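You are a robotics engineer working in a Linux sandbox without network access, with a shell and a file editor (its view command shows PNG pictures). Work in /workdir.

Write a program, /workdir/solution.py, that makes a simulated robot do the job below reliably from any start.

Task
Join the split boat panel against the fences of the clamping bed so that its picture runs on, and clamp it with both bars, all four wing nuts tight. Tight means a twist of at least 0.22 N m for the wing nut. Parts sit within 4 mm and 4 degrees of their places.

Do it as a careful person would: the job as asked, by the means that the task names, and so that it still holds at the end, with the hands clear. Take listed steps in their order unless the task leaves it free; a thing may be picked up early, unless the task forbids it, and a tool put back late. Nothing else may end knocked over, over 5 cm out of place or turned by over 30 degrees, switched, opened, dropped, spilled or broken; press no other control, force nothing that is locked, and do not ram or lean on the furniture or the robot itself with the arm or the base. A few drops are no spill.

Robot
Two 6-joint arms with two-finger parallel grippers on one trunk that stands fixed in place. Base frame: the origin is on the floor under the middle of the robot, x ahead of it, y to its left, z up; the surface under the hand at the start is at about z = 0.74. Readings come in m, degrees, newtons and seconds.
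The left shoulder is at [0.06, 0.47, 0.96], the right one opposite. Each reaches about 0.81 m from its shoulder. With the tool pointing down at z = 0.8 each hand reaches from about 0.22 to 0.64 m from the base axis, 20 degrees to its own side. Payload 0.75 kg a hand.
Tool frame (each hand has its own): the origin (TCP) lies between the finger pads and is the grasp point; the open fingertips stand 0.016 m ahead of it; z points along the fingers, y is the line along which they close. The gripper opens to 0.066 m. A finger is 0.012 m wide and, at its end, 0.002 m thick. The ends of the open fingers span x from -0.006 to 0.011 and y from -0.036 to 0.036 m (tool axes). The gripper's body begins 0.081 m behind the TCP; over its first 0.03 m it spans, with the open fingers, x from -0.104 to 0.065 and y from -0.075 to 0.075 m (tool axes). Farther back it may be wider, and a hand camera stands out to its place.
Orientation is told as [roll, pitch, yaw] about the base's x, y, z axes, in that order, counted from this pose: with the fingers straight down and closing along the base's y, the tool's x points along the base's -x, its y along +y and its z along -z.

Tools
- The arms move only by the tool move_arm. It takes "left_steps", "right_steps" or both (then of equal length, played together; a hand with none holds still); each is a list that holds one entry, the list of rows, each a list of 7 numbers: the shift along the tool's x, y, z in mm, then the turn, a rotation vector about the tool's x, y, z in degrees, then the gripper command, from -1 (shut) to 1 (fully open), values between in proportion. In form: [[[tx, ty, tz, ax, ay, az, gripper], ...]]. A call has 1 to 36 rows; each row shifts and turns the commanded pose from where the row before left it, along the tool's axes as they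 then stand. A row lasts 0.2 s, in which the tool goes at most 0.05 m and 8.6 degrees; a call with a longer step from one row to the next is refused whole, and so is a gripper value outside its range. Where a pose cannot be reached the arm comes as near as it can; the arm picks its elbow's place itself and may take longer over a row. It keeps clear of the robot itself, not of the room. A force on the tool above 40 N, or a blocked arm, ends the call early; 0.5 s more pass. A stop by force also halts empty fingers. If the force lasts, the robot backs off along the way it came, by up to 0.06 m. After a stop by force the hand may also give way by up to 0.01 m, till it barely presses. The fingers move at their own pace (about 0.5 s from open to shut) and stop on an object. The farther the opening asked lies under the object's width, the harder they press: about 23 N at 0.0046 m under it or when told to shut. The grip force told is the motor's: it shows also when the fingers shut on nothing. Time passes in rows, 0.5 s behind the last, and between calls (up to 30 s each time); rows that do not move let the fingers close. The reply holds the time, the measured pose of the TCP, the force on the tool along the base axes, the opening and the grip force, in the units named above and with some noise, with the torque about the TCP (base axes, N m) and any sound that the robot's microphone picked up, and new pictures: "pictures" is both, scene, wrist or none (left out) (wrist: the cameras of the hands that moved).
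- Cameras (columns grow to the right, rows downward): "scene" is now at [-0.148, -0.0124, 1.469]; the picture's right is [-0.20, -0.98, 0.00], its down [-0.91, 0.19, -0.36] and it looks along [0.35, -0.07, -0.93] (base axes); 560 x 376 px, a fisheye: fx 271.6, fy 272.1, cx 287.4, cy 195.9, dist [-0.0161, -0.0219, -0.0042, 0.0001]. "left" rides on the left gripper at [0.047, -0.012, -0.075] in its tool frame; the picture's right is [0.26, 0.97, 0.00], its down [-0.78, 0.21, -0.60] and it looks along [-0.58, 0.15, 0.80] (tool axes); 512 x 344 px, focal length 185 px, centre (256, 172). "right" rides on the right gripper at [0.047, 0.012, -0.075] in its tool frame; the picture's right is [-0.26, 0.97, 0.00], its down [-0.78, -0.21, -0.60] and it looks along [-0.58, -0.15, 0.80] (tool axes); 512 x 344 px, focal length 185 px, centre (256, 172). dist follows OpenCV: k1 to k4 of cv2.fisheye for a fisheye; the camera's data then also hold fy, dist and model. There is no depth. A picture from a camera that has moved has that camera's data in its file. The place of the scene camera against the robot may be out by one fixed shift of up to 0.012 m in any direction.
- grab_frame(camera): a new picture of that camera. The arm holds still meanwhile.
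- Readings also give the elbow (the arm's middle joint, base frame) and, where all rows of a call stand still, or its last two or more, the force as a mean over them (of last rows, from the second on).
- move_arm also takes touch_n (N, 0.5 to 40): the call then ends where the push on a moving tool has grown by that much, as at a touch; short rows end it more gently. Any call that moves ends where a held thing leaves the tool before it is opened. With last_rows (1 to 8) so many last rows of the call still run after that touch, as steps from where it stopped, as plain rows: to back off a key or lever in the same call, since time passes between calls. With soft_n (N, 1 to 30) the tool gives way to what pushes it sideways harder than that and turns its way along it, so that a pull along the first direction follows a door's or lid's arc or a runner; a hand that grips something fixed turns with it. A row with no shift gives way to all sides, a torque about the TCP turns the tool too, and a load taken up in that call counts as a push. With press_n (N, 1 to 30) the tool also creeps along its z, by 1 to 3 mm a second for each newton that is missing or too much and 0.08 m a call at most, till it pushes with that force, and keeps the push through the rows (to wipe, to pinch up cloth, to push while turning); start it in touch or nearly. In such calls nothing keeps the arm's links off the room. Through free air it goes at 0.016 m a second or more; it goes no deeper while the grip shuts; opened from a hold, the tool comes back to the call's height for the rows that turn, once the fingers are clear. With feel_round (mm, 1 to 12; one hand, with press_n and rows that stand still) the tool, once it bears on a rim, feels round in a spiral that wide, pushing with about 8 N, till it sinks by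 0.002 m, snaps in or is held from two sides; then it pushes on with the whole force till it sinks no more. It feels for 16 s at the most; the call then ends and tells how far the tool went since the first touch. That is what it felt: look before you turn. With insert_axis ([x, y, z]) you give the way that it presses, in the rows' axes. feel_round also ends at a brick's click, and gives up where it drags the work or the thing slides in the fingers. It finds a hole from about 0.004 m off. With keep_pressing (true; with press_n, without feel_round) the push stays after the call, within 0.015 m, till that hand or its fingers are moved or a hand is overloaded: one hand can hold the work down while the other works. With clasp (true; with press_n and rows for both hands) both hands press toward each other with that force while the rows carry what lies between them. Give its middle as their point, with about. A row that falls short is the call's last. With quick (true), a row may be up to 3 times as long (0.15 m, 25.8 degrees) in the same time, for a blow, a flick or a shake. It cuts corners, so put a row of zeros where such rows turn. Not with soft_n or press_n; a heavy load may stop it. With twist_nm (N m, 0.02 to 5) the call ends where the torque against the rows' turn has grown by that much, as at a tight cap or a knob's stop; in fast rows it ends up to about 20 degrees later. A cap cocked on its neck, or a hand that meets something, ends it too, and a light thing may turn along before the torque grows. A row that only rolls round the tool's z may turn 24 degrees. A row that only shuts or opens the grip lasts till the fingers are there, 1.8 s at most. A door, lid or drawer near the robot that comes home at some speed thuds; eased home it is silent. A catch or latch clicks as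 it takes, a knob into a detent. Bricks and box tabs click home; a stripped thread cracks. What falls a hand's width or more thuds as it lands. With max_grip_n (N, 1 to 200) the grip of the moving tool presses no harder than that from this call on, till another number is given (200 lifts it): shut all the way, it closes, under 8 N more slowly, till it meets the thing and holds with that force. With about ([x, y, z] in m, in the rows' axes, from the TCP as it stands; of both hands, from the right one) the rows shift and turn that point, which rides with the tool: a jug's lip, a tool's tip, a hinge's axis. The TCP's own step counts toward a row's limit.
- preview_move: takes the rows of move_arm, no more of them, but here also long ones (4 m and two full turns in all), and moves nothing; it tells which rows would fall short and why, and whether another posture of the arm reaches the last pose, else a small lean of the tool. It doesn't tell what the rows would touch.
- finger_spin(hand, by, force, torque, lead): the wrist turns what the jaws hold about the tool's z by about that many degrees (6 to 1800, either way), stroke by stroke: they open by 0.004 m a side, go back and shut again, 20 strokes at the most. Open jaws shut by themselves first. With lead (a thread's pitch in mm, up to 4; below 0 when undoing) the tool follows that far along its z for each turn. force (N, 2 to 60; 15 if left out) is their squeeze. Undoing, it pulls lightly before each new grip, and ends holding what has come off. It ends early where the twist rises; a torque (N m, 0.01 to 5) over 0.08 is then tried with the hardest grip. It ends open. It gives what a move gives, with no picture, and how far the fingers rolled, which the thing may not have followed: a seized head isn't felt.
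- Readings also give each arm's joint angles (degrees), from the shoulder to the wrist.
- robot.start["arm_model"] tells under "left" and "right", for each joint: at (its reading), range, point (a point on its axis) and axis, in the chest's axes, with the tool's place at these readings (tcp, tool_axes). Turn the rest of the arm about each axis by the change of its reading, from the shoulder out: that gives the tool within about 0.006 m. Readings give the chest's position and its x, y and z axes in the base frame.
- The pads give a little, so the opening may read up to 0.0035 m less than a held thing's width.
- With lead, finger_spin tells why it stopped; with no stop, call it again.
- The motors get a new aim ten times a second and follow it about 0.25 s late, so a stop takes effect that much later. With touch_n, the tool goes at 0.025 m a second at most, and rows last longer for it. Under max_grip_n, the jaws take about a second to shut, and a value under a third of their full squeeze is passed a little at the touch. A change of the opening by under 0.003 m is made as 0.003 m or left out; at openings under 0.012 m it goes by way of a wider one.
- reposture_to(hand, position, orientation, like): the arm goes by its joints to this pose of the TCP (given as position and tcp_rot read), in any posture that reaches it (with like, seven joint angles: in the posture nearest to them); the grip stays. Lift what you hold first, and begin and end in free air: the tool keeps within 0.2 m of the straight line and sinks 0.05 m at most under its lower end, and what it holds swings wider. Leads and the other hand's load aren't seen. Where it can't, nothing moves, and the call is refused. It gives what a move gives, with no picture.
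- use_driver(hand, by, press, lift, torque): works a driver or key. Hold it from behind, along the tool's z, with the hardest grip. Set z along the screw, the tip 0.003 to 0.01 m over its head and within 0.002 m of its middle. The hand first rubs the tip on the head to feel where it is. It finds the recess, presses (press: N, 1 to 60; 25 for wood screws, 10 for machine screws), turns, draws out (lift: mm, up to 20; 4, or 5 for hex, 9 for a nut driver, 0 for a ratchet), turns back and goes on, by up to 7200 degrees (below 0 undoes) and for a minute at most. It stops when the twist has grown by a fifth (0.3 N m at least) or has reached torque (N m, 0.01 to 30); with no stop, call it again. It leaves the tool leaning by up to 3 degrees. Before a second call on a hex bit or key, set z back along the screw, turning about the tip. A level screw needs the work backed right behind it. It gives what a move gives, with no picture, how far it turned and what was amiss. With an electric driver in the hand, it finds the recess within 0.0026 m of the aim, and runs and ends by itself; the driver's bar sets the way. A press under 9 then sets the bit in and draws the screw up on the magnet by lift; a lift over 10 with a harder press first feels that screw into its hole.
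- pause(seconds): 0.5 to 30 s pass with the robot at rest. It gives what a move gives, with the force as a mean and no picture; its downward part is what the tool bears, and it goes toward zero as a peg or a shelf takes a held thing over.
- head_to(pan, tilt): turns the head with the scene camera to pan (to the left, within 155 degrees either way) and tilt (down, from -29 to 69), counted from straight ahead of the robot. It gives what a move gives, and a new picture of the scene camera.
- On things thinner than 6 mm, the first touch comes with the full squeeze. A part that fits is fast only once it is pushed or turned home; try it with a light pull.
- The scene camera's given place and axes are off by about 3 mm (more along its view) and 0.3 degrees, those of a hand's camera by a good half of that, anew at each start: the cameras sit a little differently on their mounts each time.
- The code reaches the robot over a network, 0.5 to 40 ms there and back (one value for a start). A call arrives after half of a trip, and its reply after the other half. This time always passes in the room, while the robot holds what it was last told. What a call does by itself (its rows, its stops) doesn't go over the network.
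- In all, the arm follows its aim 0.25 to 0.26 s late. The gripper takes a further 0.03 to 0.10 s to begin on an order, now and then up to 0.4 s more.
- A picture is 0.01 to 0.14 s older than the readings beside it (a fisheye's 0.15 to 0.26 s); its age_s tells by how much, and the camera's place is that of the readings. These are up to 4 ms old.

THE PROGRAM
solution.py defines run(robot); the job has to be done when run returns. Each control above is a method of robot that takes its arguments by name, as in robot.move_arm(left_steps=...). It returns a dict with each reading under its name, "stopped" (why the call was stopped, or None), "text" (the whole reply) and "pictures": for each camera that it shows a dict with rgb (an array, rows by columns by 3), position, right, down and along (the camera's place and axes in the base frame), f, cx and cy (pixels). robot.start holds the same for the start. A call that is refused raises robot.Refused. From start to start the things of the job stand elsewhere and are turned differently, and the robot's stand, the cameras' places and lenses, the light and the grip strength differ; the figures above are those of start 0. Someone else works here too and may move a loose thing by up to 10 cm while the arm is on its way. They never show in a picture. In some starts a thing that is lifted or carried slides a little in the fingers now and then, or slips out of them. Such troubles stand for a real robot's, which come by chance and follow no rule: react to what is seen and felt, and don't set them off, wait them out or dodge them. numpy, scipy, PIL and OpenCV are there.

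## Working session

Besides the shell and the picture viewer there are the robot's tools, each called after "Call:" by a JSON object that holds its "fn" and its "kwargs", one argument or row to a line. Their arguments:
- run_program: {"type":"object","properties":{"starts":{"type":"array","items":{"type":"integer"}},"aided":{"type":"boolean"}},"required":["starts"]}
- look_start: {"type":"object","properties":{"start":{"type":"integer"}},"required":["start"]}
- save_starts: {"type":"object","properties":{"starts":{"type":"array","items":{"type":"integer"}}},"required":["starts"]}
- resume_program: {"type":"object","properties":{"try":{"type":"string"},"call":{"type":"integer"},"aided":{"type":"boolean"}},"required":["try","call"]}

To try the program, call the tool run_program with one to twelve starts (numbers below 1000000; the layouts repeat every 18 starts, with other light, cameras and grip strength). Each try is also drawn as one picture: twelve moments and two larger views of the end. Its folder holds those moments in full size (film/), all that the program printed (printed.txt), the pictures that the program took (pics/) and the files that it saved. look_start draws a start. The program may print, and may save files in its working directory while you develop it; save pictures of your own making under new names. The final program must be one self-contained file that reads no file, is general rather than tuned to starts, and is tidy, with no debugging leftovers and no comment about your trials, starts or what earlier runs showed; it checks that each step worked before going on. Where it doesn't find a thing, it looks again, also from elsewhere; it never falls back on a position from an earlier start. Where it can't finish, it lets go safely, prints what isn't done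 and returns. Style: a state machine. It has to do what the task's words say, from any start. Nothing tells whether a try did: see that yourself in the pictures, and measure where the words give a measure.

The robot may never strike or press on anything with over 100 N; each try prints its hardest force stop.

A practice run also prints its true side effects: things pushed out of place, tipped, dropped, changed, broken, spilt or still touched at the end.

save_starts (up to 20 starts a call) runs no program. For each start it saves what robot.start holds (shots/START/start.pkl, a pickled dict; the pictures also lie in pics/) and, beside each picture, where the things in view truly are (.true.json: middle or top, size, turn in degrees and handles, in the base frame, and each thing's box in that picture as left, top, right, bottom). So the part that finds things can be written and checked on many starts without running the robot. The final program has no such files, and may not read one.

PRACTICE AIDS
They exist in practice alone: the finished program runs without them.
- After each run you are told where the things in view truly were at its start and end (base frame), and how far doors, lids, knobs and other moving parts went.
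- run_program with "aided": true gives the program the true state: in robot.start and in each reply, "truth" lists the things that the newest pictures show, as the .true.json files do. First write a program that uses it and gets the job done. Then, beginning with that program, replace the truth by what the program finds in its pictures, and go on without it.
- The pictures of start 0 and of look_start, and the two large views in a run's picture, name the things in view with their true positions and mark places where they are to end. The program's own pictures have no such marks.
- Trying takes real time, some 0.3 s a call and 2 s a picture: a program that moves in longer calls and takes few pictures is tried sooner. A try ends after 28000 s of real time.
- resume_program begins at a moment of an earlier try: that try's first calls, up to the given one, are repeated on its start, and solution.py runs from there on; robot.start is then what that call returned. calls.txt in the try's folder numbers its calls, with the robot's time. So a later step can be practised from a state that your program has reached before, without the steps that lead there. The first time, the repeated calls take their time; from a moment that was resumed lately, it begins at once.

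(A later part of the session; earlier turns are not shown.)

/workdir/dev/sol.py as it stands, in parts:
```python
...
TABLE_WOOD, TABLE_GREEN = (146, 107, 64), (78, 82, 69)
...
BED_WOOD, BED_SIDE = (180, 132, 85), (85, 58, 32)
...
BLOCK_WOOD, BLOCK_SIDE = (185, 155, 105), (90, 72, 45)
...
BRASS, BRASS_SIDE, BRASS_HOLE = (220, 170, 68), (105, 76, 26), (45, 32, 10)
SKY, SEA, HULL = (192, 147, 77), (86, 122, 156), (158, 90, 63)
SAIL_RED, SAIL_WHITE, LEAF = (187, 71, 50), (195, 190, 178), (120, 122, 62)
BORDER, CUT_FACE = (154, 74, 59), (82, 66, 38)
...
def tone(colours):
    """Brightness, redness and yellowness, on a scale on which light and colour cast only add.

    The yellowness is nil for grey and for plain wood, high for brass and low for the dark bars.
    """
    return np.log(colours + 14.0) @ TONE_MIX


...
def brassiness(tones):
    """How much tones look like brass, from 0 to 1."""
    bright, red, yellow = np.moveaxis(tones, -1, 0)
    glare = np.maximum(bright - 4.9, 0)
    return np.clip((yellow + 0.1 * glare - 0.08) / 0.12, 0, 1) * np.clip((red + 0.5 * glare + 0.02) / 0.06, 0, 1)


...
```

```bash
cd /workdir; cat src/65_hands.py src/70_clamp.py
```

```text
# ------------------------------------------------------------------------------------ handling

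class Hands(Planner):
    """Takes, carries, sets down and pushes things."""

    def grasp(self, arm, thing, hold):
        self.call_on(arm)
        for _ in range(3):
            expected, (extra, _) = thing.pose, self.play_room(arm, thing, thing.pose, hold)
            if not extra:
                raise Trouble(f'there is no room to take the {thing.name} that way')
            arm.opening = min(hold.width + extra, FULL_OPENING)
            self.travel(arm, arm.joints(thing.pose @ hold.onset @ shift(z=-APPROACH)), rest=2)
            if not self.track(thing, [self.look(arm)]):
                self.lose(thing)
            if apart(expected, thing.pose)[0] < 8 * MM:
                break
        tool = thing.pose @ hold.onset
        arm.settle(tool @ shift(z=-18 * MM), 3 * MM)
        arm.settle(tool, tries=2)
        miss = (inverse(arm.pose) @ tool)[:3, 3]
        arm.grip(0)
        if abs(arm.width + 1.5 * MM - hold.width) > 4 * MM:
            thing.known = False
            arm.grip(min(hold.width + extra, FULL_OPENING))
            raise Trouble(f'the fingers did not close on the {thing.name} as they should')
        thing.grip = shift(miss[0], 0, miss[2]) @ inverse(hold.pose)

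    def take(self, arm, thing, hold):
        self.grasp(arm, thing, hold)
        arm.load = thing
        arm.slide(shift(z=HOVER) @ arm.pose, 12 * MM)

    def bring(self, arm, pose):
        """Carry the load to a pose in the air, and see how it sits in the hand there."""
        self.travel(arm, arm.joints(pose @ inverse(arm.load.grip), 1 * DEG), rest=2)
        self.measure_grip(arm)

    def set_down(self, arm, release, rest, snug=None):
        """Land the load at a pose, slide it on by `snug` and let go; it should then lie at `rest`."""
        tool = release @ inverse(arm.load.grip)
        arm.settle(shift(z=12 * MM) @ tool, 2.5 * MM)
        arm.settle(shift(z=3 * MM) @ tool, tries=2)
        arm.slide(shift(z=-4 * MM) @ tool, 3 * MM, rest=1, touching=True)
        if snug is not None:
            arm.slide(shift(*snug + (arm.pose - tool)[2, 3] * Z) @ tool, 3 * MM, rest=1, touching=True)
        miss = (arm.pose @ arm.load.grip)[:2, 3] - release[:2, 3]
        self.let_go(arm, shift(*miss) @ rest)

    def put_aside(self, arm):
        """Set the load down at a free place; whether there is one in reach."""
        thing, others = arm.load, self.placed(arm.load)
        hold, places = Hold(inverse(thing.grip), arm.width + 1.5 * MM, 0, False), relays(thing, others)
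        costs = arm.strain(np.array([release for release, *_ in places]) @ hold.pose) + [cost for *_, cost in places]
        for k in np.argsort(costs)[:min(40, np.isfinite(costs).sum())]:
            release, rest, _ = places[k]
            above = arm.joints(shift(z=HOVER) @ release @ hold.pose)
            if self.play_room(arm, thing, release, hold)[1] < 1 and self.route(arm, above):
                self.travel(arm, above)
                self.set_down(arm, release, rest)
                return True
        return False

    def put_down(self, arm):
        """Lower the load onto what is beneath it, and let go."""
        others, points = self.placed(arm.load), carry(arm.load.pose, arm.load.model.skin)
        gap = np.min(points[:, 2] - from_above(others, points)[0])
        arm.dip(PAD, carry(arm.pose, PAD)[2] - gap - 2 * MM, 8 * MM)
        self.let_go(arm, arm.pose @ arm.load.grip)

    def let_go(self, arm, rest, extra=8 * MM):
        thing, arm.load = arm.load, None
        thing.pose, thing.close = rest, False
        arm.grip(min(arm.width + 1.5 * MM + extra, FULL_OPENING))
        self.withdraw(arm)

    def withdraw(self, arm):
        """Draw the empty fingers back the way they point; from close to the robot's body, up and away."""
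        if arm.width > arm.opening + 3 * MM:
            arm.grip(min(arm.width + 12 * MM, FULL_OPENING))
        try:
            way = arm.line(arm.pose @ shift(z=-35 * MM))
        except Trouble:
            way = [arm.q - np.eye(6)[1] * 4 * DEG]
        if arm.room(way[-1], [(BODY, self.base)]) > 0 and not arm.play(way, 15 * MM)['stopped']:
            return
        away = arm.joints(shift(*(Z + 0.5 * self.base[:3, 0]) * 40 * MM) @ arm.pose, 0.0)
        if away is None or arm.play([away], 48 * MM)['stopped']:
            raise Trouble(f'the {arm.side} hand is caught')

    def pushers(self, thing, point, way, distance):
        """Arms and poses in which the shut fingertips touch a point on a thing's side, the easiest first."""
        tips = np.concatenate([finger.skin for finger in FINGERS.values()])
        obstacles, found = self.scenery(thing), []
        for azimuth, lean, roll in every(range(-90, 91, 30), (0, 15, 30, 45), range(-180, 180, 45)).T * DEG:
            tool = aim(np.zeros(3), heading(way) + azimuth, lean, roll)
            points = carry(tool, tips)
            points[:, 2] -= (lowest := points[:, 2].min())
            front = max(points[points[:, 2] < 14 * MM], key=lambda spot: spot @ way)
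            tool = shift(*point - (front[0], front[1], lowest + 3 * MM)) @ tool
            for arm in self.arms:
                strain = max(arm.strain(shift(*way * along) @ tool) for along in (-8 * MM, distance + 8 * MM))
                travel = np.abs((arm.reach(tool)[0] - arm.q) * LEVERS).max()
                if np.isfinite(strain):
                    found.append((strain + 0.4 * travel + 0.2 * abs(azimuth), arm, tool))
        for _, arm, tool in sorted(found, key=lambda option: option[0]):
            start = shift(*-way * 6 * MM) @ tool
            way_in = [arm.joints(pose) for pose in (shift(z=HOVER) @ start, start, shift(*way * distance) @ tool)]
            if all(q is not None and arm.room(q, obstacles, 0) > 4 * MM for q in way_in):
                yield arm, tool

    def push(self, thing, point, way, distance, beyond):
        """Push a point on a thing's side by a distance, to a stop, aiming a little beyond it."""
        arm, tool = next(self.pushers(thing, carry(thing.pose, point), way, distance), (None, None))
        if arm is None:
            raise Trouble(f'neither arm can push the {thing.name}')
        self.call_on(arm).opening = 0
        start, end = shift(*-way * 6 * MM) @ tool, shift(*way * distance) @ tool
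        self.travel(arm, arm.joints(shift(z=HOVER) @ start), rest=1)
        arm.settle(shift(z=15 * MM) @ start, 3 * MM)
        arm.settle(start, 2 * MM, 2)
        for more in (0, 2.5 * MM):
            arm.slide(shift(*way * (beyond + more)) @ end, 5 * MM, rest=1, touching=True)
            if (arm.pose[:3, 3] - end[:3, 3]) @ way > 0:
                break
        arm.slide(shift(*-way * 6 * MM) @ end, 10 * MM)
        arm.slide(shift(*-way * 6 * MM + HOVER * Z) @ end)
        thing.pose = shift(*way * distance) @ thing.pose
        return arm


# ------------------------------------------------------------------------------------ clamping

BAR_TOP = (BED_TOP + 2 * THICK) * MM
UNDERSIDE = -THICK / 2 * MM * Z
HOLES = UNDERSIDE + np.outer((-115, 115), X) * MM
ENGAGED = 4 * MM            # a stud that is this deep in a hole has found it
TAPS = np.r_[[(0, 0)], ring(0, 0, 1.3, 6)[[0, 3, 1, 4, 2, 5]], ring(0, 0, 2.4, 10)] * MM
FIRST_TURN = np.arange(0, 61, 15) * DEG     # of a nut in the fingers that set it on
FINGERTIPS = np.array([0, 0, 15.5]) * MM
FORK_OPENING = 28 * MM
FORK_PLAY = 42 * DEG        # from the middle between a nut's wings to the touch of a wing
STROKE_END = np.pi / 2 + FORK_PLAY / 2
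SNUG, TIGHT = 0.22, 0.5     # N m
FREE_STROKES, MOST_STROKES = 9, 20      # half turns of a nut from the top of its stud


def stud_under(nut):
    """The place of the stud on which a nut sits; None for a loose nut."""
    if nut.known and nut.pose[2, 2] > 0.9 and nut.pose[2, 3] > BAR_TOP - 6 * MM:
        return next((stud for stud in STUDS if np.linalg.norm(nut.pose[:2, 3] / MM - stud) < 5), None)
    return None


def fork_pose(arm, stud, lean):
    """The tool over a stud, leaning away from the shoulder, with the fingertips beside the nut."""
    wings = np.r_[np.multiply(stud, MM), BAR_TOP + 19 * MM]
    tool = aim(wings, heading(wings - arm.shoulder), lean)
    return tool @ shift(z=min(8 * MM, 14 * MM - 26 * MM * np.sin(lean)) / np.cos(lean) - FINGERTIPS[2])


def fork_drift(arm, place):
    return carry(arm.pose, FINGERTIPS) - carry(place, FINGERTIPS)


class Clamper(Hands):
    """Puts the bars and the nuts on the studs, and turns the nuts."""

    def ask_help(self, arm, point):
        """Bring the other hand's camera to look at a point; whether it has a place for that."""
        try:
            self.look_at(self.other(arm), point, 0.18)
        except Trouble:
            return False
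        return True

    def hover(self, arm, goal, helped):
        """Hold the load just over a pose and measure it there."""
        arm.settle(shift(z=6 * MM) @ goal @ inverse(arm.load.grip), 2 * MM)
        self.measure_grip(arm, helped)

    def tap(self, arm, goal, point, depth):
        """Lower the load through a pose, aiming with one of its points; how far that sinks beneath."""
        spot, height = carry(arm.load.grip, point), carry(goal, point)[2]
        arm.take_aim(goal @ inverse(arm.load.grip), spot)
        return height - arm.dip(spot, height - depth)

    def guide(self, arm, poses, speed=4 * MM):
        """Lead the load, which touches something, through those of these poses that are in reach."""
        way = [arm.q]
        for pose in poses:
            q = arm.joints(pose @ inverse(arm.load.grip), 0.0)
            if q is not None and np.abs(q - way[-1]).max() < 90 * DEG:
                way.append(q)
        if arm.play(way, speed, rest=1, touching=True)['stopped']:
            raise Trouble(f'the {arm.load.name} is stuck')

    def work_in(self, arm, helped):
        """Swing the held bar to and fro on its studs' tops; how deep they then are in its two holes."""
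        for swing in np.array([2, 4, 6]) * DEG:
            for angle in (swing, -2 * swing, swing):
                arm.roll(angle, 1 * DEG)
            arm.dip(carry(arm.load.grip, UNDERSIDE), (STUD_TOP - 9) * MM)
            self.measure_grip(arm, helped)
            depths = STUD_TOP * MM - carry(arm.pose @ arm.load.grip, HOLES)[:, 2]
            if depths.min() > ENGAGED or depths.mean() < ENGAGED:
                break
        return depths

    def lay_on_studs(self, arm, entry):
        """Lower the held bar over its studs from the pose `entry`, in which it meets them."""
        bar = arm.load
        seat = level(carry(entry, UNDERSIDE)[0], 0, BAR_TOP - THICK / 2 * MM, heading(entry[:3, 0]))
        self.bring(arm, shift(z=20 * MM) @ entry)
        helped = self.ask_help(arm, seat[:3, 3] + (0, np.sign(self.other(arm).shoulder[1]) * 0.1, 0.03))
        for miss in TAPS[:7]:
            self.hover(arm, entry, helped)
            self.tap(arm, shift(*miss) @ entry, UNDERSIDE, 6 * MM)
            if self.work_in(arm, helped).min() > ENGAGED:
                start = arm.pose @ bar.grip
                self.guide(arm, [blend(start, seat, part) for part in (0.3, 0.6, 1)])
                arm.dip(carry(bar.grip, UNDERSIDE), BAR_TOP - (THICK + 2) * MM)
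                return self.let_go(arm, seat)
            self.guide(arm, [shift(z=12 * MM) @ entry])
        raise Trouble('the bar does not go over its studs')

    def start_nut(self, arm, entry):
        """Set the held nut on a stud's top at the pose `entry` and turn it till the thread catches."""
        nut, stud = arm.load, entry[:3, 3]
        nut.strokes, nut.seatings, nut.tight = 0, 0, False
        self.bring(arm, shift(z=20 * MM) @ entry)
        for miss in TAPS:
            self.hover(arm, entry, False)
            self.tap(arm, shift(*miss) @ entry, np.zeros(3), 6 * MM)
            seated = shift(z=-3 * MM) @ arm.pose @ nut.grip
            self.guide(arm, seated @ turn(2, -FIRST_TURN[1:]), 8 * MM)
            low = (arm.pose @ nut.grip)[2, 3]
            if arm.dip(nut.grip[:3, 3], low + 7 * MM) < low + 2.5 * MM:
                arm.dip(nut.grip[:3, 3], low)
                return self.let_go(arm, level(*stud - 2 * MM * Z, heading((arm.pose @ nut.grip)[:3, 0])))
        raise Trouble('the wing nut does not catch on its stud')

    def fork_place(self, stud):
        """The cost, arm and pose in which the fingers can turn a nut like a fork: upright, the elbow well bent."""
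        options = [(np.inf, None, None)]
        for lean, arm in itertools.product(np.arange(0, 31, 2) * DEG, self.arms):
            tool = fork_pose(arm, stud, lean)
            if (q := arm.joints(tool, 10 * DEG)) is not None and arm.joints(tool @ shift(z=-APPROACH)) is not None:
                cost = (lean / (7 * DEG)) ** 2 + (max(52 * DEG - q[2], 0) / (12 * DEG)) ** 2 - 0.01 * q[2]
                options.append((cost, arm, tool))
        return min(options, key=lambda option: option[0])

    def overreach(self, x, cost):
        """How much nearer the board has to come for the nuts at x to be turned at no more than that cost."""
        for distance in range(0, 300, 5):
            if all(self.fork_place((x - distance, y))[0] < cost for _, y in STUDS[:2]):
                break
        return distance * MM

    def slide_board(self, bar, distance):
        """Take a bar that is on its studs by its middle, and slide the work board away from the robot with it."""
        motion = shift(*self.base[:3, 0] * distance)
        options = [(max(arm.strain(pose @ hold.pose) for pose in (bar.pose, motion @ bar.pose)), arm, hold)
                   for arm in self.arms for hold in holds_of(BAR) if hold.firm and not hold.cost]
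        _, arm, hold = min(options, key=lambda option: option[0])
        self.grasp(arm, bar, hold)
        start = arm.pose
        arm.haul(motion @ start)
        self.follow_bench(arm.pose @ inverse(start))
        arm.grip(hold.width + 16 * MM)
        self.withdraw(arm)
        self.check_bench()

    def find_wings(self, arm, nut):
        """See that a nut is on its stud, and how its wings stand."""
        view = self.register(arm, self.look(arm))
        x, y = np.multiply(stud_under(nut), MM)
        fits = [fit_pose([view], NUT, level(x, y, BAR_TOP + height * MM, yaw * DEG), belief((1, 1, 2), (2, 2, 15)),
                         self.placed(nut), (3, 2, 1, 1)) for yaw in range(0, 180, 30) for height in (1, 6)]
        best = max(fits, key=lambda fit: fit.share)
        if best.share < 0.5:
            nut.known = False
            raise Trouble('a wing nut is no longer on its stud')
        nut.pose = best.pose

    def set_fork(self, arm, place, nut):
        """Put the open fingers of a hand between a nut's wings."""
        self.call_on(arm).opening = FORK_OPENING
        self.travel(arm, arm.joints(place @ shift(z=-APPROACH) @ turn(2, -135 * DEG), 0.0), rest=2)
        self.find_wings(arm, nut)
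        tool = place @ turn(2, wrap(heading(nut.pose[:3, 0] @ place[:3, :3]) + np.pi / 3, np.pi) - np.pi / 3)
        arm.slide(tool @ shift(z=-APPROACH + 10 * MM))
        arm.settle(tool @ shift(z=-32 * MM), 2.5 * MM, 2)
        arm.settle(tool, 3 * MM, 1)
        arm.ease()
        self.centre_fork(arm, place, 1.5 * MM)

    def centre_fork(self, arm, place, within=2.5 * MM):
        """Bring the fingertips back to their place by the wrist, and by the shoulder if they are high or low."""
        for _ in range(3):
            drift = fork_drift(arm, place)
            drift[2] *= abs(drift[2]) > 3 * MM
            if np.linalg.norm(drift) < within:
                return
            q = arm.finely(shift(*-drift) @ arm.pose, FINGERTIPS)
            q[1] = q[1] if drift[2] else arm.q[1]
            arm.play([q], 4 * MM, rest=1, touching=True)
            arm.ease()

    def regrip(self, arm, place, way):
        """After a stroke (way 1: clockwise), take the fingers back round the outside of the wings."""
        arm.opening = 56 * MM
        arm.roll(-way * (np.pi + FORK_PLAY))
        self.centre_fork(arm, place)
        arm.grip(FORK_OPENING)
        if arm.width > FORK_OPENING + 4 * MM:
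            raise Trouble('the fingers have closed on the wings of a nut')

    def stroke(self, arm, place, pace):
        """Turn a nut clockwise as far as the wrist goes; whether it has come tight."""
        if not arm.roll(STROKE_END - arm.rolled, pace, twist_nm=SNUG)['stopped']:
            return False
        self.centre_fork(arm, place)
        arm.opening = FORK_OPENING - 5 * MM     # the wings pry the fingers apart
        for _ in range(int((STROKE_END - arm.rolled) / (4 * DEG)) + 8):
            arm.roll(4 * DEG, rest=1)
            if np.linalg.norm(fork_drift(arm, place) / (8, 8, 13)) > 1 * MM:
                arm.opening = FORK_OPENING
                arm.roll(-FORK_PLAY / 2)
                raise Trouble('the fingers slip off a wing nut')
            if arm.twist > TIGHT:
                if carry(arm.pose, FINGERTIPS)[2] < BAR_TOP + 4 * MM:
                    raise Trouble('the fingers have sunk onto the bar')
                return True
        return False

    def turn_nut(self, nut, strokes=MOST_STROKES, slack=0.0):
        """Turn a nut down till it is tight or has had that many strokes, and then back by the angle `slack`."""
        _, arm, place = self.fork_place(stud_under(nut))
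        if arm is None:
            raise Trouble('neither arm can turn a wing nut')
        self.set_fork(arm, place, nut)
        while not (seated := self.stroke(arm, place, (23 if nut.strokes <= FREE_STROKES else 8) * DEG)):
            nut.strokes += 1
            if nut.strokes % MOST_STROKES == 0:
                raise Trouble('a wing nut does not come tight')
            if nut.strokes == strokes:
                break
            self.regrip(arm, place, 1)
        nut.seatings, nut.tight = nut.seatings + seated, seated and not slack
        arm.opening = FORK_OPENING
        arm.roll(-FORK_PLAY)
        while slack > 0:
            sweep = np.clip(arm.rolled + STROKE_END - FORK_PLAY, 0, slack)
            arm.roll(-FORK_PLAY - sweep, 16 * DEG)
            slack -= sweep
            if slack > 0:
                self.regrip(arm, place, -1)
            else:
                arm.roll(FORK_PLAY)
        nut.pose = level(*nut.pose[:2, 3], BAR_TOP, heading(arm.pose[:3, 1]) + np.pi / 2)
        self.withdraw(arm)
```

```bash
cd /workdir; cat src/40_arm.py; cat dev/dev.py | head -120
```

```text
# ---------------------------------------------------------------------------------------- arms

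DOWN = turn(1, np.pi)
OFFSET_DOUBT = np.array([1.2, 0.7, 0.7, 2.5, 2.5, 3.0]) * DEG
MOUNT_DOUBT = np.r_[[2 * MM] * 3, [0.15 * DEG] * 3]
FULL_OPENING = 0.066
PAD = np.array([4, 0, 11]) * MM      # where the fingers grip, in the tool's frame


class Trouble(Exception):
    """A step did not go as planned."""


def aim(point, azimuth, lean, roll=0.0):
    """The tool at a point, its fingers leaning from straight down toward an azimuth."""
    return level(*point, azimuth) @ turn(1, np.pi - lean) @ turn(2, roll)


class Linkage:
    """The kinematics of one arm, taken from the robot's own description."""

    def __init__(self, start, side):
        model = start['arm_model'][side]
        points, axes, at = np.array(model['point']), np.array(model['axis']), np.array(model['at']) * DEG
        used = [0, 1, 3, 4, 5, 6]
        self.low, self.high = np.array(model['range'])[used].T * DEG
        self.low[2], self.high[2], self.low[4] = 22 * DEG, 150 * DEG, 9 * DEG
        self.sense = np.sign(axes[0, 2])
        self.shoulder = points[1] + start['chest position']
        upper = points[3] - points[1]
        self.upper, self.fore = np.linalg.norm(upper), np.linalg.norm(points[5] - points[3])
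        self.hand = np.linalg.norm(model['tcp'] - points[5])
        self.crank = np.arctan2(upper @ np.cross(axes[1], Z), upper[2]) - at[1]

    def dead_band(self, q):
        """Half of each joint's dead band.  The shoulder's grows as the arm stretches out."""
        stretch = self.upper * np.sin(q[1] + self.crank) + self.fore * np.sin(q[1] + q[2])
        return np.array([0.12, 0.35 + 1.75 * stretch, 0.3, 0.1, 0.12, 0.08]) * DEG

    def elbow(self, q):
        upper = level(*self.shoulder, self.sense * q[0]) @ turn(1, q[1] + self.crank)
        return upper @ shift(z=self.upper) @ turn(1, q[2] - self.crank)

    def forward(self, q):
        wrist = self.elbow(q) @ shift(z=self.fore) @ turn(2, self.sense * q[3]) @ turn(1, q[4])
        return wrist @ turn(2, self.sense * q[5]) @ shift(z=self.hand)

    def backward(self, pose):
        """The joint angles of a pose or of a table of poses, elbow up; NaN out of reach."""
        wrist = pose[..., :3, 3] - pose[..., :3, 2] * self.hand - self.shoulder
        cosine = (np.sum(wrist ** 2, -1) - self.upper ** 2 - self.fore ** 2) / (2 * self.upper * self.fore)
        bend, azimuth = np.arccos(np.where(np.abs(cosine) < 1, cosine, np.nan)), heading(wrist)
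        slope = np.arctan2(np.hypot(wrist[..., 0], wrist[..., 1]), wrist[..., 2]) \
            - np.arctan2(self.fore * np.sin(bend), self.upper + self.fore * cosine)
        rest = turn(1, -slope - bend) @ turn(2, -azimuth) @ pose
        return np.stack([self.sense * azimuth, slope - self.crank, bend + self.crank,
                         self.sense * heading(rest[..., 2]), np.arccos(np.clip(rest[..., 2, 2], -1, 1)),
                         self.sense * np.arctan2(rest[..., 2, 1], -rest[..., 2, 0])], -1)


class Arm:
    """One arm.  Poses are true ones: the readings mended by the calibration."""

    def __init__(self, robot, side):
        self.robot, self.side = robot, side
        self.linkage = Linkage(robot.start, side)
        self.base, self.offsets, self.mount = np.eye(4), np.zeros(6), np.zeros(6)
        self.take(robot.start)
        self.camera = inverse(self.read) @ View(robot.start['pictures'][side]).pose
        self.opening, self.load, self.tint = FULL_OPENING, None, np.zeros(3)
        self.restart()

    def take(self, reply):
        side = self.side
        self.read = shift(*reply[side + '_position'])
        self.read[:3, :3] = Rotation.from_euler('xyz', reply[side + '_tcp_rot'], degrees=True).as_matrix()
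        self.read = self.read @ DOWN
        self.q = np.array(reply[side + '_joint angles'])[[0, 1, 3, 4, 5, 6]] * DEG
        self.width, self.squeeze = reply[side + '_width'], reply[side + '_finger_force']
        self.force, self.moment = (np.array(reply[side + name]) for name in ('_contact_force', '_moment'))
        exact = self.linkage.backward(self.read)
        if np.abs(exact - self.q).max() < 1 * DEG:
            self.q = exact

    def restart(self):
        """The command begins anew from where the arm is."""
        self.command, self.slack, self.bias = self.q.copy(), np.zeros(6), np.zeros(6)

    def mend(self, q, offsets):
        return self.linkage.forward(q + offsets) @ inverse(self.linkage.forward(q))

    @property
    def pose(self):
        return self.base @ self.mend(self.q, self.offsets) @ self.read

    @property
    def shoulder(self):
        return carry(self.base, self.linkage.shoulder)

    def reach(self, pose):
        """The joint readings at which the tool has a pose, and how far they keep inside their ranges."""
        q = wrap(self.linkage.backward(inverse(self.base) @ pose) - self.offsets)
        spare = np.minimum(q - self.linkage.low, self.linkage.high - q) * (1, 2, 1, 1, 1, 1)
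        return q, np.nan_to_num(spare.min(-1), nan=-1)

    def joints(self, pose, margin=3 * DEG):
        q, spare = self.reach(pose)
        return q if spare > margin else None

    def strain(self, poses):
        """How awkward each pose is for the arm; infinite where it is out of reach."""
        q, spare = self.reach(poses)
        cost = (lean_of(poses) / (45 * DEG)) ** 2 + 0.3 * (q[..., 3] / (60 * DEG)) ** 2 + 0.1 * (q[..., 5] / np.pi) ** 2
        cost += (np.maximum(55 * DEG - q[..., 2], 0) / (25 * DEG)) ** 2 + np.maximum(1 - spare / (15 * DEG), 0) ** 2
        return np.where(spare > 5 * DEG, cost, np.inf)

    def tool(self, q):
        return self.base @ self.linkage.forward(q + self.offsets)

    def eye(self, pose):
        """The hand camera's pose when the tool has that one."""
        return pose @ self.camera @ to_pose(self.mount)

    def parts(self, q, opening=None):
        """The arm's far end as a list of (model, pose)."""
        tool, half = self.tool(q), (self.width if opening is None else opening) / 2
        return [*((model, tool @ shift(y=side * half)) for side, model in FINGERS.items()),
                (PALM, tool), (FOREARM, self.base @ self.linkage.elbow(q + self.offsets))]

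    def room(self, q, obstacles, opening=None, load=None):
        """The clearance of the arm and of a load, (model, pose in the tool), at those joint angles."""
        parts = self.parts(q, opening) + ([(load[0], self.tool(q) @ load[1])] if load else [])
        return clearance(np.concatenate([carry(pose, model.skin) for model, pose in parts]), obstacles)

    def line(self, goal, start=None, step=10 * MM):
        """Joint angles along the straight way to a pose."""
        start = self.pose if start is None else start
        distance, angle = apart(start, goal)
        count = int(max(distance / step, angle / (5 * DEG))) + 1
        way = []
        for part in np.arange(1, count + 1) / count:
            pose = blend(start, goal, part)
            pose[:3, 3] = start[:3, 3] + (goal[:3, 3] - start[:3, 3]) * part
            way.append(self.joints(pose, margin=0.0))
        if any(q is None for q in way) or np.abs(np.diff(way, axis=0)).max(initial=0) > 45 * DEG:
            raise Trouble(f'the {self.side} arm cannot go that way')
        return way

    def pace(self, way, speed, spin):
        """Spread a way of joint angles over rows."""
        way = [self.q, *way]
        fine = [self.q]
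        for a, b in zip(way, way[1:]):
            count = int(np.abs(b - a).max() / (2 * DEG)) + 1
            fine += [a + (b - a) * part for part in np.arange(1, count + 1) / count]
        poses = [self.linkage.forward(q) for q in fine]
        rows = np.cumsum([0] + [np.max(np.divide(apart(a, b), (speed, spin))) + 1e-9
                                for a, b in zip(poses, poses[1:])])
        times = np.linspace(0, rows[-1], int(rows[-1]) + 2)[1:]
        return np.transpose([np.interp(times, rows, column) for column in np.transpose(fine)])

    def play(self, way, speed=40 * MM, spin=8 * DEG, rest=0, touching=False, **options):
        """Follow a way of joint angles, taking up each joint's dead band where it turns round."""
        began, expected, commands = self.q, self.q, [self.command]
        for q in self.pace(way, speed, spin):
            moves = np.abs(q - expected) > 0.03 * DEG
            self.slack = np.where(moves, np.sign(q - expected) * self.linkage.dead_band(q), self.slack)
            expected = np.where(moves, q, expected)
            commands.append(np.where(moves, q + self.bias + self.slack, commands[-1]))
        reply = self.send(commands + commands[-1:] * rest, **options)
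        if not touching and not reply['stopped']:
            lead, band, moved = self.command - self.q, self.linkage.dead_band(self.q), np.abs(self.q - began)
            shown = np.where(moved > np.minimum(band, 0.3 * DEG), lead - self.slack,
                             np.clip(self.bias, lead - band, lead + band))
            self.bias = self.bias + (shown - self.bias) * (1 if moved.max() > 10 * DEG else 0.7)
        return reply

    def send(self, commands, **options):
        """Play commanded joint angles as rows."""
        grip = float(np.clip(2 * self.opening / FULL_OPENING - 1, -1, 1))
        rows, poses = [], [self.linkage.forward(q) for q in commands]
        for a, b in zip(poses, poses[1:]):
            step = to_six(inverse(a) @ b)
            turning = np.linalg.norm(step[3:]) / (8.5 * DEG)
            if np.linalg.norm(step[:5]) < 1e-6:
                step[:5], turning = 0, abs(step[5]) / (23.5 * DEG)
            count = int(max(np.linalg.norm(step[:3]) / 0.049, turning)) + 1
            for k in range(count):
                part = to_pose(np.r_[0, 0, 0, step[3:] * k / count])[:3, :3].T @ step[:3]
                rows.append([*(part / count / MM).tolist(), *(step[3:] / count / DEG).tolist(), grip])
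        for first in range(0, len(rows), 36):
            reply = self.robot.move_arm(**{self.side + '_steps': [rows[first:first + 36]]}, **options)
            self.take(reply)
            if reply['stopped']:
                self.restart()
                return reply
            if any('out of reach' in name for name in reply):
                self.command = self.q + self.bias + self.slack
                return {**reply, 'stopped': 'a row fell short'}
        self.command = commands[-1]
        return reply

    def slide(self, goal, speed=20 * MM, **options):
        """Go straight to a pose."""
        reply = self.play(self.line(goal), speed, **options)
        if reply['stopped']:
            raise Trouble(f'the {self.side} arm was stopped: {reply["stopped"]}')

    def settle(self, goal, within=1.5 * MM, tries=3):
        """Creep up to a pose until the readings agree with it; a few more tries if they are far from that."""
        miss = np.zeros(3)
        for attempt in range(tries + 3):
            distance, angle = apart(self.pose, goal)
            if distance < (within if attempt < tries else 5 * MM) and (angle < 1 * DEG or attempt >= tries):
                return
            last, miss = miss, goal[:3, 3] - self.pose[:3, 3]
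            short = 0.35 * miss * (miss @ last < 0)     # after an overshoot
            self.slide(shift(*-short) @ goal, np.clip(distance / 2.5, 4 * MM, 12 * MM), rest=1)
        if apart(self.pose, goal)[0] > 8 * MM:
            raise Trouble(f'the {self.side} hand is held up')

    def haul(self, goal):
        """Drag what the fingers hold toward a pose, the command running ahead as far as it must; then ease off."""
        way = self.line(goal, step=15 * MM)
        for q in way + way[-1:] * 4:
            if apart(self.pose, goal)[0] > 5 * MM:
                if self.send(np.linspace(self.command, self.command + q - self.q, 4))['stopped']:
                    break
        self.ease(4)

    def ease(self, rows=1):
        """Take the command to the middle of the dead bands, so that the arm stays put when it is shaken."""
        self.send(np.linspace(self.command, self.q + self.bias, rows + 1))
        self.slack = np.zeros(6)

    def finely(self, goal, point):
        """Joint angles that put a point of the tool where a pose has it, by wrist and shoulder alone."""
        free = np.eye(6)[[1, 3, 4, 5]]

        def error(change):
            tool = self.tool(self.q + change @ free)
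            return np.r_[carry(tool, point) - carry(goal, point), 0.1 * to_six(tool @ inverse(goal))[5]]

        guess = free @ (self.reach(goal)[0] - self.q)
        return self.q + least_squares(error, np.nan_to_num(guess), method='lm').x @ free

    def take_aim(self, goal, point, within=0.2 * MM, tries=4):
        """Turn the wrist so that lowering the shoulder will bring a point of the tool to its place."""
        for _ in range(tries):
            q = self.finely(goal, point)
            if np.abs(q - self.q)[3:].max() < within / self.linkage.hand:
                return
            self.play([np.r_[self.q[:3], q[3:]]], 4 * MM, rest=1)

    def dip(self, point, height, speed=3 * MM, touching=True):
        """Bring a point of the tool toward a height by the shoulder alone; the height that it gets to."""
        here = carry(self.pose, point)
        q = self.q + np.eye(6)[1] * (here[2] - height) / np.linalg.norm((here - self.shoulder)[:2])
        self.play([q], speed, rest=1, touching=touching)
        return carry(self.pose, point)[2]

    def roll(self, angle, pace=23 * DEG, rest=0, **options):
        """Turn the hand about its fingers by the last joint alone; above 0 is clockwise from above."""
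        parts = np.r_[np.linspace(0, 1, 2 + int(abs(angle) / pace)), np.ones(rest)]
        return self.send(self.command + np.outer(parts, np.eye(6)[5]) * self.linkage.sense * angle, **options)

    @property
    def rolled(self):
        return self.linkage.sense * self.q[5]

    @property
    def twist(self):
        """The torque against a clockwise roll."""
        return -self.moment @ self.read[:3, 2]

    def grip(self, opening, rest=1, **options):
        self.opening = opening
        return self.send([self.command] * (1 + rest), **options)

    def look(self, in_the_way):
        """A picture of the hand's camera, with the fingers and these other parts masked."""
        view = View(self.robot.grab_frame(camera=self.side)['pictures'][self.side])
        view.read, view.q = view.pose, self.q
        view.pose = self.base @ self.camera_pose(view, self.offsets, self.mount)
        covered = np.zeros(view.free.shape, np.uint8)
        for model, pose in self.parts(self.q)[:2] + in_the_way:
            for solid in model.solids:
                corners = carry(inverse(view.pose) @ pose, solid.corners)
                if corners[:, 2].min() > 5 * MM:
                    outline = np.clip(view.pixels(corners), -9999, 9999).astype(np.int32)
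                    cv2.fillConvexPoly(covered, cv2.convexHull(outline), 1)
        view.free = cv2.dilate(covered, np.ones((7, 7), np.uint8)) == 0
        return view

    def camera_pose(self, view, offsets, mount):
        return self.mend(view.q, offsets) @ view.read @ to_pose(mount)


"dev-only: tracing and checkpoints around the real program"
from dbg import *
from rec import *
import os
def P(p): return '(%.1f,%.1f,%.1f|%.1f/%.1f)'%(*p[:3,3]/MM,heading(p[:3,0])/DEG,np.arccos(np.clip(p[2,2],-1,1))/DEG)
ROBOT=[None]
def say(*a): r=ROBOT[0]; print('%4d %5.0f'%(r.n,r.t),*a)
def trace(cls,name,before=None,after=None):
    f=getattr(cls,name)
    def g(s,*a,**k):
        if before: before(s,*a,**k)
        r=f(s,*a,**k)
        if after: after(s,r,*a,**k)
        return r
    g.__name__=name; setattr(cls,name,g)
def truth(job,kind):
    r=ROBOT[0]; T=getattr(r,'truth',{}); bed=T.get('clamping bed')
    if not bed: return ''
    b=np.r_[bed[0]['centre'][:2],.752]
    return ' TRUE '+' '.join('(%d,%d,%d|%d/%d)'%(*np.round((np.array(x['centre'])-b)/MM),x['yaw'],x.get('tilt',0)) for x in T.get(kind,[]))
LAST={}
_fit=sol.fit_pose
def fit_pose(*a,**k):
    f=_fit(*a,**k); LAST['fit']=f; LAST.setdefault('shares',[]).append(f.share); return f
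sol.fit_pose=fit_pose
def F(): f=LAST['fit']; return 's%.2f n%d'%(f.share,f.count)
def install():
    trace(Lookout,'identify',after=lambda s,r,v,T:say('identify',*[t.name[:3]+(P(t.pose) if t.known else '?') for t in T]))
    trace(Lookout,'track',after=lambda s,r,t,*a:say('  track' if r else '  TRACK FAILED',t.name,P(t.pose),F(),truth(s,t.name)))
    trace(Lookout,'register',after=lambda s,r,*a:say('  register',to_six(LAST['fit'].pose)*[1e3,1e3,1e3,57,57,57],F()))
    def mg0(s,arm,*a): LAST['grip']=arm.load.grip
    trace(Lookout,'measure_grip',mg0,lambda s,r,arm,*a:say('  grip change',to_six(shift(*-PAD)@arm.load.grip@inverse(LAST['grip'])@shift(*PAD))*[1e3,1e3,1e3,57,57,57],F(),'w %.1f'%(arm.width/MM),P(arm.pose@arm.load.grip),truth(s,arm.load.name)))
    def pl(s,r,t,g):
        pose=t.pose; out=[]
        for st in r[1]: out.append('%s w%d %d>%d %s'%(st.arm.side[0]+' skew'*int(apart(st.hold.skew,ORIGIN)[1]>.01),st.hold.width/MM,lean_of(pose@st.hold.onset)/DEG,lean_of(st.release@st.hold.pose)/DEG,P(st.release))); pose=st.rest
        say('plan',t.name,P(t.pose),'%.1f'%r[0],' ; '.join(out))
    trace(Planner,'plan',after=pl)
    trace(Hands,'let_go',lambda s,arm,rest,*a:say('  let go',P(arm.pose@arm.load.grip)))
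    trace(Hands,'push',lambda s,t,p,w,d,b:say('push',t.name,w,'%.1f'%(d/MM)),lambda s,r,*a:say('  by',r.side,'lean %d'%(lean_of(r.pose)/DEG)))
    trace(Arm,'settle',after=lambda s,r,g,*a,**k:VERBOSE and say('    settle',(s.pose[:3,3]-g[:3,3])/MM,'%.1f'%(apart(s.pose,g)[1]/DEG)))
    def ck(job):
        for a in job.hands.arms: assert not a.load
        save(job,ROBOT[0],'c%d'%ROBOT[0].n)
    trace(Job,'choose',ck)
    def rec(s):
        say('recover',F()); LAST['troubles']=LAST.get('troubles',0)+1
        if LAST['troubles']>CAP['troubles']: raise RuntimeError('dev cap')
    trace(Job,'recover',rec)
    def late(*a,**k):
        LAST.setdefault('t0',ROBOT[0].t)
        if ROBOT[0].t-LAST['t0']>CAP['time']: raise RuntimeError('dev time cap')
    trace(Cell,'look',late)
    trace(Arm,'take_aim',after=lambda s,r,g,p,*a:VERBOSE and say('    aimed',((s.finely(g,p)-s.q)[3:]*s.linkage.hand/MM)))
    trace(Arm,'dip',lambda s,p,h,*a,**k:LAST.update(z=carry(s.pose,p)),lambda s,r,p,h,*a,**k:VERBOSE and say('    dip from',LAST['z']/MM,'asked %.1f got'%(h/MM),carry(s.pose,p)/MM,'F',s.force,'w %.1f'%(s.width/MM)))
    trace(Clamper,'guide',after=lambda s,r,arm,poses,*a:say('    guide asked',P(poses[-1]),'got',P(arm.pose@arm.load.grip),'F',arm.force,'tw %.2f'%arm.twist))
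    trace(Arm,'roll',after=lambda s,r,a,*b,**k:VERBOSE and say('    roll %.0f -> %.1f lead %.1f tw %.2f'%(a/DEG,s.rolled/DEG,(s.command-s.q)[5]*s.linkage.sense/DEG,s.twist),carry(s.pose,FINGERTIPS)/MM,'w %.1f'%(s.width/MM)))
    trace(Clamper,'find_wings',after=lambda s,r,arm,n:say('  wings',P(n.pose),'s%.2f'%max(LAST['shares'][-12:]),'lean %d'%(lean_of(arm.pose)/DEG),arm.side,truth(s,n.name)))
    trace(Clamper,'turn_nut',after=lambda s,r,n,*a,**k:say('TURNED',stud_under(n),n.strokes))
    trace(Lookout,'follow_bench',after=lambda s,r,m:say('  bench moved',P(m),F(),'now',inverse(s.base)[:2,3]/MM,getattr(ROBOT[0],'truth',{}).get('clamping bed',[{}])[0].get('centre')))
    trace(Arm,'haul',after=lambda s,r,g:say('  hauled',s.side,(s.pose[:3,3]-g[:3,3])/MM,'lean %d'%(lean_of(s.pose)/DEG)))
CAP=dict(troubles=7,time=2300)
VERBOSE=True
install()
def start(robot,resume=None,then=None):
    with recorded(robot) as robot:
        ROBOT[0]=robot
        if resume:
            job=load(robot,'/workdir/runs/%s/c%d.ck'%resume); robot.n=resume[1]
            job.state=job.choose; job.failed=None
            (then or Job.run)(job)
        else: Job(robot).run()
        say('END')
_long=sol.fit_long
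def fit_long(*a):
    fits=_long(*a); VERBOSE and say('    fits',*['%s s%.2f w%.2f'%(P(f.pose),f.share,f.worth) for f in sorted(fits,key=lambda f:-f.worth)[:2]]); return fits
sol.fit_long=fit_long
```

```bash
cd /workdir/dev; cat rp.py; cat ../src/32_search.py; sed -n 1,125p ../src/10_solids.py | grep -n "def cast" -A32; python3 - <<'E'
from sol import *
for n in 'SKY BRASS BRASS_SIDE BRASS_HOLE CUT_FACE BLOCK_WOOD BLOCK_SIDE BED_WOOD BED_SIDE SEA LEAF TABLE_GREEN TABLE_WOOD SAIL_WHITE HULL'.split():
    t=tone(np.array(globals()[n],float)); print(n,t.round(2),brassiness(t).round(2))
t=tone(np.array((165,135,80.))); print(t,brassiness(t))
E
```

```text
"dev-only: replays the replies of an earlier run, for looking into the vision"
import dev, json
from dev import *
class Replay(Rec):
    def __init__(s,run,n=0):
        s.run='/workdir/runs/'+run; s.log={x[0]:x for x in pickle.load(open(s.run+'/log.pkl','rb'))[1]}; s.n=n; s.t=0; s.truth={}
        calls=[k for k,x in sorted(s.log.items()) if x[1] in('grab_frame','head_to')]; files=sorted(glob.glob(s.run+'/pics/*.png'),key=lambda f:int(os.path.basename(f).split('_')[0]))
        s.files=dict(zip(calls[::-1],files[::-1]))
    def reply(s,n):
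        _,name,kw,r=s.log[n]; r={**(s.log[max(k for k in s.log if k<=n and 'time_s' in s.log[k][3])][3]),**r}; r['pictures']={}; s.t=r.get('time_s',0)
        for f in [s.files[n]] if n in s.files else []:
            side=f[:-4].split('_')[-1]; p=json.load(open(f[:-4]+'.json')); p['rgb']=cv2.imread(f)[...,::-1].copy(); r['pictures'][side]=p
        if r.get('truth') and r['pictures']:
            t=r['truth']; t=t['things'] if isinstance(t,dict) else t
            for k in {x['name'] for x in t}: s.truth[k]=[x for x in t if x['name']==k]
        return r
    def __getattr__(s,name):
        def g(**kw):
            s.n+=1; assert s.log[s.n][1]==name,(s.n,name,s.log[s.n][1]); return s.reply(s.n)
        return g
def at(run,n,ck=None):
    "the job of the last checkpoint before call n, with the arms as at call n"
    r=Replay(run,n); ROBOT[0]=r
    ck=ck or max(k for k in (int(os.path.basename(f)[1:-3]) for f in glob.glob(r.run+'/c*.ck')) if k<=n)
    job=load(r,r.run+'/c%d.ck'%ck)
    for a in job.hands.arms: a.take(r.reply(n))
    return job
def view(job,n):
    r=ROBOT[0]; rep=r.reply(n); side=list(rep['pictures'])[0]; arm=job.hands.arms[side=='right']; arm.take(rep); r.n=n-1
    return arm,job.hands.look(arm)
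def looks(run,a,b):
    r=Replay(run); return [n for n in range(a,b+1) if n in r.log and r.log[n][1]=='grab_frame']
def show(ims,cols=2,scale=1): cv2.imwrite('/workdir/v/a.png',mont([np.ascontiguousarray(i[::-1,::-1]) for i in ims],cols,scale))
class Chart:
    """A level plane as pictures show it from above, in cells laid out along a frame's x and y."""

    def __init__(self, views, plane, reach, cell):
        self.plane, self.cell = plane, cell
        self.spots = np.stack(np.meshgrid(*(np.arange(-r, r, cell) for r in reach), [0], indexing='ij'), -1)[:, :, 0]
        self.points = carry(plane, self.spots)
        self.tones = np.zeros(self.points.shape, np.float32)
        self.best = np.zeros(self.points.shape[:2])
        for view in views:
            sight = self.points - view.pose[:3, 3]
            pixels = view.project(self.points)
            worth = -sight[..., 2] / np.sum(sight ** 2, -1) * view.shows(pixels) * (sight @ view.pose[:3, 2] > 0.02)
            better = worth > self.best
            self.best[better] = worth[better]
            self.tones[better] = view.tones(pixels)[better]

    def unlike(self, tones):
        """How little each cell looks like a colour, from 0 to 1."""
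        doubt = TONE_DOUBT + np.linalg.norm(tones[..., 1:], axis=-1, keepdims=True) * np.array([0, 0.12, 0.15])
        distance = np.sum(((self.tones - tones) / doubt) ** 2, -1)
        return (distance / (distance + 4)).astype(np.float32)

    def correlate(self, placed, reach, yaws):
        """Where the fine detail is most like that around the origin of placed models: (score, pose)."""
        def detail(tones):
            mixed = np.float32(tones * (1, 4, 2))
            return mixed - cv2.GaussianBlur(mixed, (0, 0), 6)

        spots, seen = Chart([], ORIGIN, reach, self.cell).spots, detail(self.tones)
        drawings = [cv2.GaussianBlur(from_above(placed, carry(turn(2, -yaw), spots))[1], (0, 0), 0.8) for yaw in yaws]
        scores = np.array([cv2.matchTemplate(seen, detail(tone(drawn)), cv2.TM_CCOEFF_NORMED) for drawn in drawings])
        k, i, j = np.unravel_index(scores.argmax(), scores.shape)
        return scores.max(), self.plane @ level(*(self.spots[i, j] - spots[0, 0]), yaws[k])

    def match(self, model, stance, ground, yaws, count):
        """The best places of a model against the costs of what else may lie there: (score, pose)."""
        half = int(np.linalg.norm(carry(stance, model.corners)[:, :2], axis=1).max() / self.cell) + 1
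        steps = np.arange(-half, half + 1) * self.cell
        below = np.stack(np.meshgrid(steps, steps, [-9.0], indexing='ij'), -1).reshape(-1, 3)
        _, colours, which = cast([(model, stance)], 9 * Z, unit(below))
        kinds, kind = np.unique(colours.round(), axis=0, return_inverse=True)
        kind = np.where(which < 0, -1, kind.ravel()).reshape(len(steps), -1)
        area = np.sum(kind >= 0)
        layers = [((kind == k).astype(np.float32) / area, np.where(self.best > 0, ground - self.unlike(tone(colour)), -0.4))
                  for k, colour in enumerate(kinds) if np.sum(kind == k) > 0.02 * area]
        scores = []
        for yaw in yaws:
            turning = cv2.getRotationMatrix2D((half, half), yaw / DEG, 1)
            scores.append(sum(cv2.filter2D(gain, -1, cv2.warpAffine(shape, turning, shape.shape))
                              for shape, gain in layers))
        scores, found = np.array(scores), []
        for _ in range(count):
            k, i, j = np.unravel_index(scores.argmax(), scores.shape)
            found.append((scores[k, i, j], self.plane @ level(*self.spots[i, j], yaws[k])))
            near = np.linalg.norm(self.spots - self.spots[i, j], axis=-1) < 0.45 * half * self.cell
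            scores[np.abs(wrap(yaws - yaws[k]))[:, None, None] < np.where(near, 40 * DEG, 0)] = -1
        return found


100:def cast(placed, origin, rays):
101-    """Follow unit rays into a list of (model, pose): distance, colour and which one each meets."""
102-    depth = np.full(len(rays), np.inf)
103-    colour = np.tile(np.array(TABLE_WOOD, float), (len(rays), 1))
104-    which = np.full(len(rays), -1)
105-    for number, (model, pose) in enumerate(placed):
106-        start, local = carry(inverse(pose), origin), rays @ pose[:3, :3]
107-        for solid in model.solids:
108-            toward = solid.middle - start
109-            least = np.sum(toward ** 2) - solid.radius ** 2
110-            tried = np.flatnonzero(local @ toward > (np.sqrt(least) if least > 0 else -np.inf))
111-            if not len(tried):
112-                continue
113-            reach, face = solid.hit(start, local[tried])
114-            nearer = reach < depth[tried]
115-            met, reach, face = tried[nearer], reach[nearer], face[nearer]
116-            depth[met], which[met] = reach, number
117-            light = np.clip(solid.normals @ pose[2, :3], 0, 1)[face, None]
118-            colour[met] = solid.side + (solid.top - solid.side) * light
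119-            ends = face >= len(solid.normals) - 2
120-            if solid.paint and ends.any():
121-                spots = (start + local[met[ends]] * reach[ends, None]) / MM
122-                colour[met[ends]] = solid.paint(spots, colour[met[ends]])
123-    return depth, colour, which
124-
125-
SKY [4.97 0.3  0.16] 0.74
BRASS [5.03 0.29 0.41] 1.0
BRASS_SIDE [4.32 0.34 0.35] 1.0
BRASS_HOLE [3.69 0.3  0.24] 1.0
CUT_FACE [4.3  0.22 0.13] 0.4
BLOCK_WOOD [5.07 0.2  0.08] 0.14
BLOCK_SIDE [4.39 0.23 0.06] 0.0
BED_WOOD [ 4.95  0.34 -0.08] 0.0
BED_SIDE [ 4.23  0.38 -0.08] 0.0
SEA [ 4.88 -0.37  0.29] 0.0
LEAF [ 4.71 -0.02  0.61] 0.04
TABLE_GREEN [ 4.5  -0.05  0.22] 0.0
TABLE_WOOD [ 4.74  0.34 -0.02] 0.0
SAIL_WHITE [5.31 0.03 0.02] 0.0
HULL [ 4.71  0.6  -0.53] 0.0
[4.91154244 0.22012741 0.15614256] 0.6441400077376116
```

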